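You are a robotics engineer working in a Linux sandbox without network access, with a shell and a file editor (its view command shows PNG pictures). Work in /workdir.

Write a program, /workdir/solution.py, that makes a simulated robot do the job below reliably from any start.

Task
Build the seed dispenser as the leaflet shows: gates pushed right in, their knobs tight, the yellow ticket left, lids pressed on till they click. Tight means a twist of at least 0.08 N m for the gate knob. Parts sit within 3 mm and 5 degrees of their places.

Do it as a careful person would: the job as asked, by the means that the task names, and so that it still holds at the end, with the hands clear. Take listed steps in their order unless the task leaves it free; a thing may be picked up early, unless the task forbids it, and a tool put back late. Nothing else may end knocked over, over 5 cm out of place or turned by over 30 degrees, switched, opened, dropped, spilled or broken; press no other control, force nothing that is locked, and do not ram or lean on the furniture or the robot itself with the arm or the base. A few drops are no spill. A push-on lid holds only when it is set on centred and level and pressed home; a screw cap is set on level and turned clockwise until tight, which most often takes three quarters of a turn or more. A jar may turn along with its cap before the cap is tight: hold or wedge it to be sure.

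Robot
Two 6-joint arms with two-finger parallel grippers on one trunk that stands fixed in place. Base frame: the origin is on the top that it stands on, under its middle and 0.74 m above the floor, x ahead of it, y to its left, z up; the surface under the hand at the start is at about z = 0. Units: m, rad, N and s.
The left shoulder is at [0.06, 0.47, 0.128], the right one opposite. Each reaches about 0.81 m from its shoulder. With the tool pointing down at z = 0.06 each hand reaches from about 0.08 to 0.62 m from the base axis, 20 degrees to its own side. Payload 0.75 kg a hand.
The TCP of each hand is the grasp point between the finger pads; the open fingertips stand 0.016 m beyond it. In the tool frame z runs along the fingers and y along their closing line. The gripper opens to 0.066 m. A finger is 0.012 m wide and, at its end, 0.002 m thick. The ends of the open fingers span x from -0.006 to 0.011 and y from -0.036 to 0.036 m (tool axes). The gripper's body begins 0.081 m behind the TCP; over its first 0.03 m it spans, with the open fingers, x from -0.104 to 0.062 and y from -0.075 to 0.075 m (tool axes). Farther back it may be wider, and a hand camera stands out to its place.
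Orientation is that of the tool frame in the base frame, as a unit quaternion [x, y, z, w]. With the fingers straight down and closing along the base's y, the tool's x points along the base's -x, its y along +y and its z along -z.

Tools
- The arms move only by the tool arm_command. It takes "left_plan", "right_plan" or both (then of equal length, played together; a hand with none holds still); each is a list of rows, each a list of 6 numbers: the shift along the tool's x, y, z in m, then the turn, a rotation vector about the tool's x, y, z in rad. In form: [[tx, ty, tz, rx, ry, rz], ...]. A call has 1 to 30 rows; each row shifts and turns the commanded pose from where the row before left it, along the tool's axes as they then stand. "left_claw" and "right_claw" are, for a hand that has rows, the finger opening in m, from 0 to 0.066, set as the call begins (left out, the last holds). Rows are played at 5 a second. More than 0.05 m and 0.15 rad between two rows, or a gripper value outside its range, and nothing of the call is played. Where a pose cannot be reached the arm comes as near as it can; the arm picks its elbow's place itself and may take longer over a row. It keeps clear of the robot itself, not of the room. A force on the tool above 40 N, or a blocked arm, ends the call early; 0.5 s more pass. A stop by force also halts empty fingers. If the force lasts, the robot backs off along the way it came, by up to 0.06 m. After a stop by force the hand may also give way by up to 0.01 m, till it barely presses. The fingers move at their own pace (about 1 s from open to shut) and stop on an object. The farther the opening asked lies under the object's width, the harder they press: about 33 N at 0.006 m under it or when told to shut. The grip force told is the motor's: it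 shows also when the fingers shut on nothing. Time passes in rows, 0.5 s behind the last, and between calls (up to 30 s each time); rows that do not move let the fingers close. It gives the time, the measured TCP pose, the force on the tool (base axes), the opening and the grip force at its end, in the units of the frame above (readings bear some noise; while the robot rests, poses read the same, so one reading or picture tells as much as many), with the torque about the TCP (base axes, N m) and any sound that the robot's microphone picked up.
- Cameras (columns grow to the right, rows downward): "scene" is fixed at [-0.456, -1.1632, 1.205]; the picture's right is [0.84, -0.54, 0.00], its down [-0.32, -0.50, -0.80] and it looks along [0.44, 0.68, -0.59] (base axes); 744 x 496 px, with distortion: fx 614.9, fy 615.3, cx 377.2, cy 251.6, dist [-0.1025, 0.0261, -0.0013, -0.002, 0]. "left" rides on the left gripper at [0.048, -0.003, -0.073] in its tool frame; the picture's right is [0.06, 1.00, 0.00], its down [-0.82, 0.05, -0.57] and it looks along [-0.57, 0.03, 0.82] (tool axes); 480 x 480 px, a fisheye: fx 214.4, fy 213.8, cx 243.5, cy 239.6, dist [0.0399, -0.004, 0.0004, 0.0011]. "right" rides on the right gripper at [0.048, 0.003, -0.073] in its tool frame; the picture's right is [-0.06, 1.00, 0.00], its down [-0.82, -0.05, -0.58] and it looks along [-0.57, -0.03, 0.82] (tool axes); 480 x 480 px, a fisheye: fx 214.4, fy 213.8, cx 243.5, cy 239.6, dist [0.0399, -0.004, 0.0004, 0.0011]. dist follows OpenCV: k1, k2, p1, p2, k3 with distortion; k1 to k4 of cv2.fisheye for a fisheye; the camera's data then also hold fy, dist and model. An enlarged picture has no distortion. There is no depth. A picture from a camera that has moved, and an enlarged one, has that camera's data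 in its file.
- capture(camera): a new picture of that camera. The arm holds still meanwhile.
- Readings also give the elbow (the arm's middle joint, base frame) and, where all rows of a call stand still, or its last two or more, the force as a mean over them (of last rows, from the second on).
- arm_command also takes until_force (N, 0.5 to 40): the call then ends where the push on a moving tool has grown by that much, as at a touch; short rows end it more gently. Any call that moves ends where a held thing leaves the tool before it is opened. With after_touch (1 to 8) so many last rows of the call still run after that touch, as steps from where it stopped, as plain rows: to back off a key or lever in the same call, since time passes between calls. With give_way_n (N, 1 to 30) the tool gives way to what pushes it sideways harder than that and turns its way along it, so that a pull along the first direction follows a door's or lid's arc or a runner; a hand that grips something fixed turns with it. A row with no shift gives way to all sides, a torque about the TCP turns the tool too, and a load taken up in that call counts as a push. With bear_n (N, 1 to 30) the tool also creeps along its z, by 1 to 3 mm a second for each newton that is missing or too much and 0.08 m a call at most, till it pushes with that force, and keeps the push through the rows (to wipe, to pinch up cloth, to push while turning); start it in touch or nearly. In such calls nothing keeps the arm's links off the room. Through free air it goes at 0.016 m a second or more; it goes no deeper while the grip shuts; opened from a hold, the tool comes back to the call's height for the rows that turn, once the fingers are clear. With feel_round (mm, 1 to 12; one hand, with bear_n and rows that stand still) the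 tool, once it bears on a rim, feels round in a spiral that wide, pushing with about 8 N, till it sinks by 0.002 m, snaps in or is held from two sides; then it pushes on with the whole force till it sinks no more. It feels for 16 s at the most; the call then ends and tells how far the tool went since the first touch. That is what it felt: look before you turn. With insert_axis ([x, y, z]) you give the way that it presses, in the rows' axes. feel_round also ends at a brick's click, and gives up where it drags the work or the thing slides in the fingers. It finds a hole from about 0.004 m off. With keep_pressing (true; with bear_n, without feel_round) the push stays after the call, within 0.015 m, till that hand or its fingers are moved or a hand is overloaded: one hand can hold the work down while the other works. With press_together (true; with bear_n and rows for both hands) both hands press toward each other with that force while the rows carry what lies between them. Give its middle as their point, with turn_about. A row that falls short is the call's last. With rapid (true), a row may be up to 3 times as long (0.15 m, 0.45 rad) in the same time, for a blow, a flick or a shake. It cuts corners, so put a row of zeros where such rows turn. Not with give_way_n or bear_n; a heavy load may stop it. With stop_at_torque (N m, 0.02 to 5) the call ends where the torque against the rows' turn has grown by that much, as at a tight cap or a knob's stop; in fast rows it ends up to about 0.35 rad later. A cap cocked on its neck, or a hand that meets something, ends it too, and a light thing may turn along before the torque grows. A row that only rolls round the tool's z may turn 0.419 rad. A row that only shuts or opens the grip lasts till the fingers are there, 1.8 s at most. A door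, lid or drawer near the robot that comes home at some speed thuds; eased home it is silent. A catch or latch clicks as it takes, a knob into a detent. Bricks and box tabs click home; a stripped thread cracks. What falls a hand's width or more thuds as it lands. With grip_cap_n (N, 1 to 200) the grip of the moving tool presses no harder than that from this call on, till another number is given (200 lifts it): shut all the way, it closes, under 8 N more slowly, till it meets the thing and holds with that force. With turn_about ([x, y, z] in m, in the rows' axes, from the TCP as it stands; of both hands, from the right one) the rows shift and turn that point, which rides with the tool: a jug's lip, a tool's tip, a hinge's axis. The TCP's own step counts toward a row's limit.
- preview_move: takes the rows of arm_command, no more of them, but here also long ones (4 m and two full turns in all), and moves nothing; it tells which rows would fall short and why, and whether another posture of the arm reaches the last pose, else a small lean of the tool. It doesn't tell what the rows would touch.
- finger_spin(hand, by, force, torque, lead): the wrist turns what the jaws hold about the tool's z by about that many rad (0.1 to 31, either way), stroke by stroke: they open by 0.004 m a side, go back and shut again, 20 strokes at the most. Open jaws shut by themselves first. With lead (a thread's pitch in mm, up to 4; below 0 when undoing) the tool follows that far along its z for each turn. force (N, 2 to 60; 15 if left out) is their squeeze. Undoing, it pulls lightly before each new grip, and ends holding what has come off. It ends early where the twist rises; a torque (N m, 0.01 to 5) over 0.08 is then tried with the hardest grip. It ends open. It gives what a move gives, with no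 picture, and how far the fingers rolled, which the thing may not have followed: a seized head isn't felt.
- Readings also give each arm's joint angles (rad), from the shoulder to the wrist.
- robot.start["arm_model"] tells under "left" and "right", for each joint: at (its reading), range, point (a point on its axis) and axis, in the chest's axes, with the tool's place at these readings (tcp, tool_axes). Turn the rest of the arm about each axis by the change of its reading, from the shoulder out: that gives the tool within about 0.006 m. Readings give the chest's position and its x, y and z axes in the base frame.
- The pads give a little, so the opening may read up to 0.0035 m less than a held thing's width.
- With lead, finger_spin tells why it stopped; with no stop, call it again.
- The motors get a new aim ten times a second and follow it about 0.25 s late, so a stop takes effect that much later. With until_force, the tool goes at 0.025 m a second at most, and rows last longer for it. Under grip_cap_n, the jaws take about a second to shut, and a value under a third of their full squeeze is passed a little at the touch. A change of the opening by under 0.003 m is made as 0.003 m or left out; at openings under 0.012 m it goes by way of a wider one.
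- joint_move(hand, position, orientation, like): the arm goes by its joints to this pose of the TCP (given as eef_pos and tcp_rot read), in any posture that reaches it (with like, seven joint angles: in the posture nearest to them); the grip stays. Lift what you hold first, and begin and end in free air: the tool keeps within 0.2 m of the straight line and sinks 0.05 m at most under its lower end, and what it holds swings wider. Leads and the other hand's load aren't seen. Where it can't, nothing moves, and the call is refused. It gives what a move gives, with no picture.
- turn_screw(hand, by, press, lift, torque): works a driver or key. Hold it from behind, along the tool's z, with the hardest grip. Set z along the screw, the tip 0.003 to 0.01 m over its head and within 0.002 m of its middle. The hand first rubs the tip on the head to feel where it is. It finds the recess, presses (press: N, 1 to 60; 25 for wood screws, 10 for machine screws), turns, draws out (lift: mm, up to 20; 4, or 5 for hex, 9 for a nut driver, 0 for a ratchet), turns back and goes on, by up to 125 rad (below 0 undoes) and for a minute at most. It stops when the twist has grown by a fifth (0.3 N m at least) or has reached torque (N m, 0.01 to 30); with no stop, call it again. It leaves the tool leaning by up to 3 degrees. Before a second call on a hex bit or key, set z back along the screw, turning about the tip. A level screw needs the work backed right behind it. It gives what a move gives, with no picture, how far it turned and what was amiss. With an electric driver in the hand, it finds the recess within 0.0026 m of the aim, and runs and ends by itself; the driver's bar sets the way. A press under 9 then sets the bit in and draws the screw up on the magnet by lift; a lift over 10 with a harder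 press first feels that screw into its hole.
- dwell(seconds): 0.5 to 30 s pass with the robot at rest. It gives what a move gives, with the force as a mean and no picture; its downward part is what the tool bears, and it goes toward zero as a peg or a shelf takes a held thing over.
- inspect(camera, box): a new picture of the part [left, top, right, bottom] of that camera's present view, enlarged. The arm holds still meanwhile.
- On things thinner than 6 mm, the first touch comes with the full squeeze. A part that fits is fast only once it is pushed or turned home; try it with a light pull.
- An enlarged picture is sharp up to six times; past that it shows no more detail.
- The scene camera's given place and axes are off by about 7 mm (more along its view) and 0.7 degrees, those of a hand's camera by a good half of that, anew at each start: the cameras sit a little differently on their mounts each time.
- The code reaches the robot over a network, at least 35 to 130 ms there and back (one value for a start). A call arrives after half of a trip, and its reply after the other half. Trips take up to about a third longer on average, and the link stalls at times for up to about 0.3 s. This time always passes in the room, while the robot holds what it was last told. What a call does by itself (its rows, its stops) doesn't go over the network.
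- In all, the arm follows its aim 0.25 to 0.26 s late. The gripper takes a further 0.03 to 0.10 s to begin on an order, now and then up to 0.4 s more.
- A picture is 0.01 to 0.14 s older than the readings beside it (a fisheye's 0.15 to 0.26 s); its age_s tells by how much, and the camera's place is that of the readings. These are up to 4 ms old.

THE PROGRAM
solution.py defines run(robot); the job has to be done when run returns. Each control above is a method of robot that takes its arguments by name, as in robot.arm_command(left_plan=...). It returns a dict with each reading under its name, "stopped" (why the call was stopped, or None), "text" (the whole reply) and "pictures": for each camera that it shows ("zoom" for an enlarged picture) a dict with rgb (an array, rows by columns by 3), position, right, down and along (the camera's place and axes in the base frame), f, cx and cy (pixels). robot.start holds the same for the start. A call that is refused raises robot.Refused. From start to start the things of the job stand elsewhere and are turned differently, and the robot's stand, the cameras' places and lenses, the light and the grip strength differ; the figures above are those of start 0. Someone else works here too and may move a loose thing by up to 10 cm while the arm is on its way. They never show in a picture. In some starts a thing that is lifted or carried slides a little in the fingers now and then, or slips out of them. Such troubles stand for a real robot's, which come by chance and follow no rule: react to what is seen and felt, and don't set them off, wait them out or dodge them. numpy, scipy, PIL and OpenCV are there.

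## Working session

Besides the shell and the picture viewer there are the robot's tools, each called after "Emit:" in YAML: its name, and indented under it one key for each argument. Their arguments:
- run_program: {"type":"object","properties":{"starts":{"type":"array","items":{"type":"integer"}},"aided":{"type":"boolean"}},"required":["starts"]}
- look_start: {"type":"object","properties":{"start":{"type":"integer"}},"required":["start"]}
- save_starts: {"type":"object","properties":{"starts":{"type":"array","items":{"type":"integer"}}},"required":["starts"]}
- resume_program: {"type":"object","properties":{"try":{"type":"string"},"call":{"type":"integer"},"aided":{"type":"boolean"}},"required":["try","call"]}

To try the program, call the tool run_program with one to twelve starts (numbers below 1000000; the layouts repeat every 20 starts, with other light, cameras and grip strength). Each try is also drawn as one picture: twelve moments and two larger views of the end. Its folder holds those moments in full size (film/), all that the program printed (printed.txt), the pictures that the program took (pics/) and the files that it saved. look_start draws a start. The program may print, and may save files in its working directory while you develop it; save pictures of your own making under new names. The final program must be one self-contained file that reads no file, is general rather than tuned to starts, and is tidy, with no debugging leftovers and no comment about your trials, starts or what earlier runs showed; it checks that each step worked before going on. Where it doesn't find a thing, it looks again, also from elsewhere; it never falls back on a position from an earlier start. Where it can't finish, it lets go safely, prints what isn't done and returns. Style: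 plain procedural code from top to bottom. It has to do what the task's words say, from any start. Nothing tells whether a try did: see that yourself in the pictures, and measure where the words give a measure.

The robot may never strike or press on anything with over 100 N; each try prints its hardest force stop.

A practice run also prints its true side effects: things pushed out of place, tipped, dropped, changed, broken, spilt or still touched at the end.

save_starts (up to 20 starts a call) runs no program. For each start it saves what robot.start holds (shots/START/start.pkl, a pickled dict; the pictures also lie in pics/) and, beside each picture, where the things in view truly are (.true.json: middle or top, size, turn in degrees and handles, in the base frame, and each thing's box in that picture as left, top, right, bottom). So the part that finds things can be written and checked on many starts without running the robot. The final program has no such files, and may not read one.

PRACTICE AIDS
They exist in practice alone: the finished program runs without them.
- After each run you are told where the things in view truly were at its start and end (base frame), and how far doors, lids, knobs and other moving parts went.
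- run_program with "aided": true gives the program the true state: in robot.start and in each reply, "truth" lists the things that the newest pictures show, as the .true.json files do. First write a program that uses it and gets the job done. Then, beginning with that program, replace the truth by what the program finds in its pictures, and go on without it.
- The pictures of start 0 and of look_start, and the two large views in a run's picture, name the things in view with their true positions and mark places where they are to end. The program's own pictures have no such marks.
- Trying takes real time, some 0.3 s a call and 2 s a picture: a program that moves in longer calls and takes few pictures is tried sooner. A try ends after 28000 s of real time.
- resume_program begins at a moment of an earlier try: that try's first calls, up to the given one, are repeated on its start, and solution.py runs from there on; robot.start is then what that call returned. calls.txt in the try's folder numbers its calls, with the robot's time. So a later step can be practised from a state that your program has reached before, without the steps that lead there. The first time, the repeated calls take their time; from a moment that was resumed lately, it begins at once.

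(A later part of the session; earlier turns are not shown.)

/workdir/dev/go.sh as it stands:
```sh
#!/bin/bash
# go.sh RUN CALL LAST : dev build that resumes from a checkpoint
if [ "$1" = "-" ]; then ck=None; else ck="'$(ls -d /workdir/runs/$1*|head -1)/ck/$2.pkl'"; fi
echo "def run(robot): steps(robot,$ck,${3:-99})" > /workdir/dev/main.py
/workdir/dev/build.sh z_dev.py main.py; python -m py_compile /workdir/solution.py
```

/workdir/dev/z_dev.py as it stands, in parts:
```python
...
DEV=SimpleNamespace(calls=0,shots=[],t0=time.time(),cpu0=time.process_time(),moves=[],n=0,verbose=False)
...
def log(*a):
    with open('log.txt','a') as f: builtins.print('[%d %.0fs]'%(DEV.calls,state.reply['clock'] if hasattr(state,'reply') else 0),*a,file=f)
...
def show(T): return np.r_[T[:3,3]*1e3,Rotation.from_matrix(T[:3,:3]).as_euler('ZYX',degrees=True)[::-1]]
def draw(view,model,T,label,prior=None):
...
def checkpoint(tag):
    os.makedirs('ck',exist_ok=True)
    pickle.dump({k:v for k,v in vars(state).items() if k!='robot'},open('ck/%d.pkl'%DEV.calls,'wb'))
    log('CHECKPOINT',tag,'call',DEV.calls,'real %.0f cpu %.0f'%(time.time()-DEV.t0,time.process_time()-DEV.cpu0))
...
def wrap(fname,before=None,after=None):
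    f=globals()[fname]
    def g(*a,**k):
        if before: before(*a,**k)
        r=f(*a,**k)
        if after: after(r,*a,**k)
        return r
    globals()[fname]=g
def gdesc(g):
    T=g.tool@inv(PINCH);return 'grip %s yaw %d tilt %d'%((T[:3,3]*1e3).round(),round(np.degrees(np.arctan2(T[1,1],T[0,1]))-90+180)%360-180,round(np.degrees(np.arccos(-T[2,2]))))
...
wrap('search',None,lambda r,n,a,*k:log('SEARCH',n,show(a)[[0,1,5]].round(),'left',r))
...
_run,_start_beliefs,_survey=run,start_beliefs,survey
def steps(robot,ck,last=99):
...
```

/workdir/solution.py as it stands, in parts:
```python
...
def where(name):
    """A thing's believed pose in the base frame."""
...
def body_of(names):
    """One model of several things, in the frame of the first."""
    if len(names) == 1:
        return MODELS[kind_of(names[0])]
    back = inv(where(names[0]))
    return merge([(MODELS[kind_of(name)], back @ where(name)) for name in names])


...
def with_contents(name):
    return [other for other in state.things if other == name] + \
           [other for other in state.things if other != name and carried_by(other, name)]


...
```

```bash
cd /workdir && cat src/j_take.py src/k_fit.py src/m_main.py
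```

```text
# ---------------------------------------------------------------- taking and leaving parts

JUST_TAKEN = spread((1.5, 0.3, 1.5), (1, 2, 1))
SLIDING = spread((1, 0.1, 1), (0.3, 1.2, 0.3))
NUDGED = spread((0.7, 0.7, 0.01), (0.01, 0.01, 0.4))


def standing_on(name):
    """The thing on the table that carries a part, or the part itself."""
    return name if state.parent[name] in (None,) + HANDS else standing_on(state.parent[name])


def look_at_loose(hand, name):
    """Learns the exact place of a part that is to be taken."""
    base = standing_on(name)
    if state.parent[base] is None:
        loosen(base, in_own_axes(where(base), NUDGED, (0, 0, 0)))
    view = photograph(hand, outline_of(with_contents(base)), 0.1)
    for thing in dict.fromkeys([base, name]):
        if not sense(view, with_contents(thing)):
            raise Trouble("the %s is not where it was" % kind_of(thing), thing)


def fills_grip(hand, grip):
    return max(0.001, grip.width - 0.004) < opening_of(hand) < grip.width + 0.003


def check_held(hand, name):
    if not fills_grip(hand, state.grip[hand]) or not sense_together([photograph(hand, outline_of([name]), 0.1)], name):
        raise Trouble("the %s doesn't show in the hand" % kind_of(name))


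def close_on(hand, name, grip, turned):
    """Shuts the fingers on a part, which they draw to their middle and turn their way."""
    set_claw(hand, 0.0)
    if not fills_grip(hand, grip):
        raise Trouble("the fingers missed the " + kind_of(name))
    off = untwist(PINCH @ inv(where(hand)) @ where(name) @ turned @ grip.tool @ inv(PINCH)) * [1, 0, 1, 0, 1, 0]
    state.value[name] = inv(PINCH) @ twist(off) @ PINCH @ inv(grip.tool)
    believe(name, hand, state.value[name], about_pinch(name, JUST_TAKEN))
    state.grip[hand] = grip


def grasp(hand, name, grip, turned):
    """Goes to a part, looking again on the way, and shuts the fingers on it."""
    def goal(distance):
        return backed(where(name) @ turned @ grip.tool, distance)

    travel(hand, goal(0.06), claw=grip.opening)
    look_at_loose(hand, name)
    glide(hand, goal(0.03), rest=2)
    look_at_loose(hand, name)
    nudge(hand, goal(0.024))
    nudge(hand, goal(0.019))
    glide(hand, goal(0.003), 0.006)
    steer(hand, goal(0), within=1.2, tries=3)
    close_on(hand, name, grip, turned)


def take(hand, name, grip, turned):
    """Picks a loose part up and lifts it clear."""
    park(other_hand(hand))
    grasp(hand, name, grip, turned)
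    glide(hand, raised(where(hand), 0.04), 0.008, rest=2)
    check_held(hand, name)


def withdraw(hand):
    set_claw(hand, state.grip[hand].opening)
    glide(hand, backed(where(hand), 0.045), 0.009, rest=2)


def put_down(hand, name, T):
    """Sets a held part down on the table."""
    travel(hand, raised(T, 0.03) @ inv(state.value[name]))
    loosen(name, about_pinch(name, SLIDING))
    check_held(hand, name)
    glide(hand, raised(T, 0.004) @ inv(state.value[name]), 0.006)
    for height in (0.001, -0.0015):
        nudge(hand, raised(T, height) @ inv(state.value[name]))
    relax(hand)
    if stands(T):
        believe(name, None, level(where(name)), spread((2, 2, 0.2), (0.1, 0.1, 2)))
    else:
        believe(name, None, where(name), in_own_axes(T, FALLEN, middle_of(MODELS[kind_of(name)])))
    withdraw(hand)
    look_at_loose(hand, name)


def bring(names, goals):
    """Gets one of some like parts into one of the holds that will do. Tells which part it is."""
    for moves in range(9):
        held = [name for name in names if state.parent[name] in HANDS]
        step = min((plan_moves(name, goals, 1.5 + moves / 2) for name in held or names), key=lambda step: step.cost)
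        if step.cost == np.inf:
            break
        if held:
            put_down(step.hand, step.name, step.pose)
        else:
            take(step.hand, step.name, step.grip, inv(where(step.name)) @ step.pose)
            if step.last:
                return step.name
    raise Trouble("no hand can take the " + kind_of(names[0]), *(name for name in names if state.parent[name] not in HANDS))


def hand_over(name, mounting):
    """The right hand passes a flat part to the left hand."""
    meeting = best_meeting(name, mounting)
    if meeting[0] == np.inf:
        raise Trouble("the hands can't meet")
    travel("right", meeting[1])
    loosen(name, about_pinch(name, SLIDING))
    check_held("right", name)
    grasp("left", name, meeting[2], np.eye(4))
    withdraw("right")
    check_held("left", name)


def set_aside(name):
    step = plan_moves(name, [(0, state.parent[name], grip) for grip in all_grips(kind_of(name))], 0)
    if step.cost == np.inf:
        raise Trouble("there is no room to set the %s down" % kind_of(name))
    put_down(step.hand, name, step.pose)


def take_back(name, seat):
    """Takes hold again of a part that doesn't sit right in its seat."""
    grip = grip_in_seat(name, seat)
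    if grip is None:
        state.mounted[seat.kind, seat.side] = name
        state.doubts.append(name)
        raise Trouble("the fingers can't get at the " + seat.kind)
    grasp("left", name, grip, np.eye(4))


def draw_out(name, seat):
    """Takes a held part that is at its seat straight back out."""
    if is_near(name, seat):
        way = where(seat.holder)[:3, :3] @ seat.out * (seat.approach - offset_from(name, seat)[0])
        glide("left", pose(*way) @ where("left"), 0.006, rest=2)


def fetch(names, seat):
    """Gets one of some like parts into the left hand, held so that it can be mounted. Tells which it is."""
    kind = kind_of(names[0])
    mounting = mounting_grips(kind, seat, names)
    if not mounting:
        raise Trouble("the %s's seat is out of reach" % kind)
    for name in names:
        if state.parent[name] == seat.holder:
            take_back(name, seat)
    for name in held_in("left"):
        if is_fast(name, seat):
            return name
        draw_out(name, seat)
        if can_mount(name, seat):
            return name
    if kind not in GIVING_GRIPS:
        return bring(names, [(cost, "left", grip) for cost, grip in mounting])
    if not held_in("right"):
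        bring(names[:1], [((60 - grip.tilt) / 8, "right", grip) for grip in grips_at(GIVING_GRIPS[kind], (60, 50), (0,))])
    hand_over(held_in("right")[0], mounting)
    return held_in("left")[0]


# ---------------------------------------------------------------- fitting a held part into its seat

STIFFNESS, JOINT_STIFFNESS = 1000.0, np.array([150, 220, 320, 90, 110, 25])
THREAD, PITCH, TIGHT = 0.0068, 0.001, 0.2


def play_of(name):
    """How far a mounted part may lie from the middle of its seat."""
    return spread((2.5, 0.4, 0.3), (0.3, 0.3, 0.8)) if kind_of(name) == "gate" else spread(0.4, 0.4)


def shown_share(eye, model, T, bodies):
    points = carry(T, some_points(model))
    clear = ~hidden(some_points(model), carry(inv(T), eye), model["opaque"])
    count = clear.sum()
    for other, U in in_the_way(eye, model, T, bodies):
        clear &= ~hidden(carry(inv(U), points), carry(inv(U), eye), other["opaque"])
    return clear.sum() / max(1, count)


def watch(hand, name, seat):
    """Takes the idle hand to where its camera shows a part go into its seat."""
    worker, model = other_hand(hand), MODELS[kind_of(name)]
    working = [reach_for(worker, tool_for(name, seat, d)) for d in (seat.depth + 0.005, 0.02)]
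    busy = [body for q in working for body in hand_bodies(true_tool(worker, q), 0.066) + link_bodies(worker, q)]
    obstacles = obstacles_for(hand, extra=busy)
    T = short_of(seat, seat.depth)
    target = carry(T, middle_of(model) * [1, 1, 0.5])
    choices = []
    for yaw in range(0, 121, 15):
        for tilt in (40, 55, 70, 85):
            for distance in (0.18, 0.24, 0.3):
                tool = pointing(*target, yaw_of(T) + (yaw if hand == "right" else -yaw), tilt) @ pose(-0.045, 0, 0.073 - distance)
                q = joints_to(hand, tool)
                if q is not None and q[2] > 0.6:
                    choices.append((abs(yaw - 50) / 150 + abs(tilt - 62) / 150 + distance, q, tool))
    usable = []
    for cost, q, tool in choices:
        if arm_clearance(hand, q, obstacles, 0.066) > 0.024:
            eye = carry(tool, state.value[hand + " camera"][:3, 3])
            cost -= shown_share(eye, model, T, thing_bodies([name]) + busy[:3])
            cost -= shown_share(eye, MODELS[kind_of(seat.holder)], where(seat.holder), thing_bodies([name, seat.holder]))
            usable.append((cost, q, tool))
    for _, q, tool in sorted(usable, key=lambda c: c[0])[:6]:
        if find_path(hand, q) is not None:
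            return travel(hand, tool, claw=0.066)


def look_at_joint(name, seat):
    """Looks at a part and its seat with both cameras. Tells whether the part was seen."""
    built = [thing for thing in with_contents("foot") if thing != name]
    near = [seat.holder] + [thing for thing in with_contents(seat.holder) if thing not in (name, seat.holder)]
    views = [photograph(hand, outline_of([name] + near)) for hand in HANDS if not state.parked[hand]]
    if not any([sense(view, body) for view in views for body in ([built] if seat.holder == "foot" else [built, near])]):
        raise Trouble("the dispenser is not where it was", "foot")
    return sense_together(views, name)


def tip_of(name, seat):
    """The middle of the end of a held part that goes in first, in the tool frame."""
    return carry(state.value[name], np.where(seat.out < 0, MODELS[kind_of(name)]["high"], 0))


def line_up(hand, name, seat):
    """Brings a held part's tip to just before the mouth of its seat, by the pictures."""
    loosen("foot", NUDGED)
    if seat.holder != "foot":
        loosen(seat.holder, play_of(seat.holder))
    loosen(name, about_pinch(name, SLIDING))
    if not look_at_joint(name, seat):
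        raise Trouble("the %s doesn't show in the hand" % kind_of(name))
    if not can_mount(name, seat):
        raise Trouble("the %s has slid in the fingers" % kind_of(name))
    glide(hand, raised(tool_for(name, seat, seat.depth + 0.013), seat.steps[0, 1]), 0.006)
    nudge(hand, raised(tool_for(name, seat, seat.depth + 0.009), seat.steps[0, 1]), tip_of(name, seat))
    look_at_joint(name, seat)


def advance(hand, name, seat, distance, aside=(0, 0, 0)):
    """A short move to that far from the seat, but never back."""
    distance = min(distance, offset_from(name, seat)[0])
    nudge(hand, short_of(seat, distance) @ pose(*aside) @ inv(state.value[name]), tip_of(name, seat))


def press(hand, seat, force):
    """Pushes toward a seat till the hand has fallen as far behind its command as that force takes."""
    way = -where(seat.holder)[:3, :3] @ seat.out
    start, sent = where(hand)[:3, 3], 0.0
    for step in range(6):
        missing = force / STIFFNESS - sent + (where(hand)[:3, 3] - start) @ way
        if missing < 0.0008:
            break
        send(hand, [joints_for(hand, pose(*way * missing) @ tool_at(hand, state.aim[hand]))], 0.003, rest=1)
        sent += missing


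def roll(hand, angle, step, **limit):
    """Turns the tool about its own axis, clockwise for a positive angle. Tells whether a limit stopped it."""
    for part in np.diff(np.linspace(0, angle, 1 + int(np.ceil(abs(angle) / step / 30)))):
        count = int(np.ceil(abs(part) / step))
        note(state.robot.arm_command(**{hand + "_plan": [[0, 0, 0, 0, 0, part / count]] * count}, **limit))
        state.aim[hand] = state.aim[hand] + np.eye(6)[5] * MIRROR[hand] * part
        if state.reply["stopped"]:
            lose_aim(hand)
            if "torque" not in state.reply["stopped"]:
                raise Trouble("the %s arm was stopped: %s" % (hand, state.reply["stopped"]))
            return True
    return False


def room_to_roll(hand, way):
    """How far the wrist can still turn clockwise (way 1) or back (way -1)."""
    return way * 2.7 - MIRROR[hand][5] * state.aim[hand][5]


def feels_tight(hand):
    """Twists a little further, step by step, till the knob resists with well over the torque that is asked."""
    for step in range(10):
        roll(hand, 0.025, 0.025)
        if -np.dot(state.reply[hand + "_moment"], where(hand)[:3, 2]) > TIGHT:
            return True
    return False


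def centre_on(hand, name):
    centred = where(hand).copy()
    centred[:3, 3] = (where(name) @ state.grip[hand].tool)[:3, 3]
    steer(hand, centred, within=1.5, tries=2)


def screw_on(hand, name, seat):
    """Turns a knob that sits on its stud, stroke by stroke, till it is tight."""
    park(other_hand(hand))
    height = min(THREAD, offset_from(name, seat)[0])
    advance(hand, name, seat, height - 0.003)
    for stroke in range(12):
        angle = room_to_roll(hand, 1)
        tight = roll(hand, angle, 0.3 if height > 0.003 else 0.1, stop_at_torque=0.1) and feels_tight(hand)
        height = 0 if tight else max(0, height - PITCH * angle / (2 * np.pi))
        believe(name, seat.holder, raised(seat.pose, height), spread(0.7, 0.8))
        if tight or stroke == 0:
            relax(hand)
        if tight:
            return
        set_claw(hand, 0.048)
        centre_on(hand, name)
        roll(hand, room_to_roll(hand, -1), 0.4)
        centre_on(hand, name)
        set_claw(hand, 0.0)
        if not fills_grip(hand, state.grip[hand]):
            raise Trouble("the knob has left the fingers")
    raise Trouble("the knob doesn't get tight")


def click_on(hand, name, seat):
    """Presses a lid harder and harder till it clicks."""
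    glide(hand, tool_for(name, seat, 0), 0.003)
    brace = -2.5 * jacobian(hand, state.q[hand])[2] / JOINT_STIFFNESS
    for step in range(16):
        clicked = state.clicked
        send(hand, [state.aim[hand] + brace], 0.003, rest=1)
        if clicked or state.reply[hand + "_force"][2] > 35:
            break
    if not state.clicked:
        relax(hand)
        raise Trouble("the lid doesn't click")


def lead_in(hand, name, seat):
    """Carries a held part to its seat and leads its tip in."""
    travel(hand, raised(tool_for(name, seat, seat.approach), seat.steps[0, 1]))
    if seat.approach > seat.depth + 0.03:
        look_at_joint(name, seat)
        steer(hand, tool_for(name, seat, seat.approach - 0.005), within=2)
        glide(hand, tool_for(name, seat, seat.depth + 0.027), 0.008)
    watch(other_hand(hand), name, seat)
    for attempt in range(4):
        line_up(hand, name, seat)
        for before, high in seat.steps:
            advance(hand, name, seat, seat.depth + before, (0, 0, high))
        if not has_entered(name, seat):
            advance(hand, name, seat, seat.depth + seat.steps[-1, 0])
        if not has_entered(name, seat):
            relax(hand)
            look_at_joint(name, seat)
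        if has_entered(name, seat):
            return
        glide(hand, tool_for(name, seat, seat.depth + 0.02), 0.006, rest=2)
    raise Trouble("the %s won't go in" % kind_of(name))


def slide_in(hand, name, seat):
    """Pushes a gate along its slot in short steps. It is set straight first, and again wherever it jams."""
    jammed = True
    for step in range(14):
        if jammed:
            relax(hand)
            loosen(name, about_pinch(name, SLIDING))
            look_at_joint(name, seat)
            nudge(hand, tool_for(name, seat, offset_from(name, seat)[0] + (0.003 if step else 0)))
        to_go = offset_from(name, seat)[0]
        if to_go < 0.004:
            return
        glide(hand, pose(*-where(seat.holder)[:3, :3] @ seat.out * min(to_go, 0.009)) @ where(hand), 0.004)
        jammed = offset_from(name, seat)[0] > max(0.004, to_go - 0.003)
    raise Trouble("the gate jams")


def sits_right(name, seat, spare=0.0):
    """Whether a part is in its seat, with none of its corners standing proud."""
    corners = corners_of(MODELS[kind_of(name)])
    proud = ((carry(inv(short_of(seat, 0)) @ where(name), corners) - corners) @ seat.out).max()
    limit = {"gate": 0.002, "pan": 0.0025, "grid": 0.004}.get(kind_of(name), 0.003)
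    return proud < limit + spare and np.linalg.norm(offset_from(name, seat)[1]) < 0.003 + spare


def drive_home(hand, name, seat):
    """Takes a part that has entered its seat the rest of the way."""
    if kind_of(name) == "knob":
        screw_on(hand, name, seat)
        slot = seat_for("gate", seat.side)
        press(hand, slot, slot.force)
        relax(hand)
        believe(seat.holder, slot.holder, slot.pose, play_of(seat.holder))
    elif kind_of(name) == "lid":
        click_on(hand, name, seat)
        relax(hand)
    else:
        if kind_of(name) == "gate":
            slide_in(hand, name, seat)
        glide(hand, tool_for(name, seat, seat.drop), 0.004)
        press(hand, seat, seat.force)
        relax(hand)
        look_at_joint(name, seat)
        if not sits_right(name, seat, 0.0015 + 1.3 * seat.drop):
            raise Trouble("the %s is stuck on its way in" % kind_of(name))


def install(hand, name, seat):
    """Puts a held part into its seat, lets go of it, and looks whether it stays there."""
    if not has_entered(name, seat):
        lead_in(hand, name, seat)
    drive_home(hand, name, seat)
    believe(name, seat.holder, seat.pose, spread(0.7, 0.8))
    state.mounted[seat.kind, seat.side] = name
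    withdraw(hand)
    right = look_at_joint(name, seat) and sits_right(name, seat)
    if seat.kind == "knob":
        right = right and sits_right(seat.holder, seat_for("gate", seat.side))
    if not right and seat.kind != "lid":
        del state.mounted[seat.kind, seat.side]
        raise Trouble("the %s is not in its place" % seat.kind)
    believe(name, seat.holder, seat.pose, play_of(name))


# ---------------------------------------------------------------- the job

def back_off(hand):
    """Draws an empty hand back from whatever it was at, and up over whatever may have fallen."""
    if opening_of(hand) < 0.06:
        set_claw(hand, max(opening_of(hand) + 0.012, state.grip[hand].opening if hand in state.grip else 0))
    for back, up in ((0.04, 0), (0, min(0.08, 0.16 - where(hand)[2, 3]))):
        T = raised(backed(where(hand), back), up)
        if back + up > 0 and joints_to(hand, T) is not None:
            glide(hand, T, 0.009)


def recover(seat=None):
    """Finds out what the hands still hold, and where the things are that have gone astray."""
    for hand in HANDS:
        regain_aim(hand)
        relax(hand)
        send(hand, [state.aim[hand]], rest=3)
        for name in held_in(hand):
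            if fills_grip(hand, state.grip[hand]):
                loosen(name, about_pinch(name, SLIDING))
            elif seat and is_near(name, seat):
                believe(name, seat.holder, seat.pose, spread(2, 2))
            else:
                believe(name, None, level(where(name)), ANYHOW)
                state.astray.add(name)
        if not held_in(hand) and not state.parked[hand]:
            back_off(hand)
    for name in held_in("left") if seat and state.astray else ():
        if is_fast(name, seat):
            believe(name, seat.holder, seat.pose, spread(2, 2))
            back_off("left")
        else:
            draw_out(name, seat)
    for name in sorted(state.astray):
        find_again(name)
        state.astray.remove(name)


def mount(seat):
    """One step of the leaflet."""
    if (seat.kind, seat.side) not in state.mounted:
        names = [name for name in state.things if kind_of(name) == seat.kind and name not in state.mounted.values()]
        if seat.kind == "ticket":
            names = [state.tickets[seat.side]]
        install("left", fetch(names, seat), seat)


def persist(step, *seat):
    """Does a step, and tries it again after each trouble. Tells whether it got done."""
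    state.clicked = False
    for attempt in range(7):
        try:
            if attempt:
                recover(*seat)
            step(*seat)
            return True
        except (Trouble, state.robot.Refused, np.linalg.LinAlgError) as trouble:
            print("Trouble: %s." % trouble.args[0])
            state.astray.update(trouble.args[1:] if isinstance(trouble, Trouble) else ())
    return False


def leave(seat=None):
    """Sets down what the hands still hold and takes them clear."""
    for name in held_in("left") + held_in("right"):
        if seat and is_fast(name, seat):
            believe(name, seat.holder, seat.pose, spread(2, 2))
            withdraw("left")
        else:
            if seat:
                draw_out(name, seat)
            set_aside(name)
    for hand in HANDS:
        park(hand)


def run(robot):
    start_beliefs(robot)
    seat = None
    if persist(survey):
        for kind, side in LEAFLET:
            seat = seat_for(kind, side)
            if not persist(mount, seat):
                break
    state.astray.clear()
    persist(leave, seat)
    for kind, side in LEAFLET:
        part = {1: "left ", -1: "right ", 0: ""}[side] + kind
        if (kind, side) not in state.mounted:
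            print("Not done: the %s." % part)
        elif state.mounted[kind, side] in state.doubts:
            print("The %s may not sit right." % part)
    print("%d of %d parts are mounted." % (len(state.mounted) - 1, len(LEAFLET)))
```

```bash
cd /workdir && cat dev/sub.py dev/stats.py && python - <<'E'
import re
s=open('dev/z_dev.py').read()
if 'stray_fits' not in s:
    s=s.replace("_run,_start_beliefs,_survey=","""def _sf(r,n,a,reach,att):
    log('STRAY',n,show(a)[[0,1,5]].round(),reach,att,['%.2f/%.2f %s'%(f['match'],f['merit'],show(f['pose']).round()) for f in r[1][:4]])
    if r[1]: draw(r[0],body_of(with_contents(n)),r[1][0]['pose'],'%d stray %.2f'%(DEV.n+1,r[1][0]['merit']))
wrap('stray_fits',None,_sf)
wrap('find_again',lambda n:log('FIND AGAIN',n,show(where(n)).round()),lambda r,n:(log('FOUND',n,show(where(n)).round()),checkpoint('found '+n)))
wrap('plan_moves',None,lambda r,n,*a:log('  PLAN',n,'%.1f'%r.cost,*((r.hand,gdesc(r.grip) if hasattr(r.grip,'tilt') else 'held',r.last) if r.cost<np.inf else ()),'cpu %.0f'%(time.process_time()-DEV.cpu0)))
_run,_start_beliefs,_survey=""")
    open('dev/z_dev.py','w').write(s)
E
dev/go.sh - 0 99 && tail -3 solution.py && ls runs | tail -30
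```

```text
def sub(f,a,b):
    f='/workdir/src/'+f if not f.startswith('/') else f
    s=open(f).read();assert s.count(a)==1,(f,s.count(a),a);open(f,'w').write(s.replace(a,b))
def between(f,a,b,new):
    p='/workdir/src/'+f;s=open(p).read();i=s.index(a);j=s.index(b,i) if b else len(s);open(p,'w').write(s[:i]+new+s[j:])
import re,sys,glob,numpy as np,collections
np.set_printoptions(precision=1,suppress=True,linewidth=200)
fin=collections.defaultdict(list);unseen=collections.Counter();ent=collections.defaultdict(list);shift=[];pre=collections.defaultdict(list)
for d in sum([glob.glob('/workdir/runs/%s_start*'%r) for r in sys.argv[1:]],[]):
    L=open(d+'/log.txt').read().split('\n');last=None;lastmv=None
    for i,l in enumerate(L):
        m=re.search(r'LOOK (\w+).* (True|False) go (\S+) aside \[(.*?)\] turn \[(.*?)\]',l)
        if m:
            last=m
            if m.group(2)=='False': unseen[m.group(1)]+=1
        m2=re.search(r'mv go (\S+)',l)
        if m2: lastmv=float(m2.group(1))
        if 'CHECKPOINT done' in l or 'not in its place' in l:
            fin[last.group(1)].append([float(last.group(3)),np.linalg.norm(np.array(last.group(4).split(),float)),np.linalg.norm(np.array(last.group(5).split(),float)),last.group(2)=='True',lastmv])
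        m=re.search(r'ENTER (\w+).* (True|False)',l)
        if m and 'ENTER' not in L[i-1]: ent[m.group(1)].append(m.group(2)=='True')
        if 'SHIFTED' in l: shift.append(d.split('/')[-1]+l)
for k,v in fin.items():
    v=np.array(v);print(k.ljust(8),len(v),'go',np.percentile(v[:,0],[0,10,50,90,100]),'aside',np.percentile(v[:,1],[50,90,100]),'turn',np.percentile(v[:,2],[50,90,100]),'seen',int(v[:,3].sum()),'unseen any',unseen[k],'enter %d/%d'%(sum(ent[k]),len(ent[k])),'held go',np.percentile(v[:,4],[0,50,90,100]))
print('\n'.join(shift))
    except Exception as e: log(traceback.format_exc());print('ENDED BY',repr(e))
    finish()
def run(robot): steps(robot,None,99)
028_start1
029_start11
029_start2
029_start3
029_start6
030_start0
030_start10
030_start11
030_start12
030_start2
030_start3
030_start4
030_start5
030_start6
030_start7
030_start8
030_start9
031_start4
032_start13
032_start14
032_start15
032_start16
032_start17
032_start18
032_start19
032_start20
032_start21
032_start23
032_start24
032_start31
```

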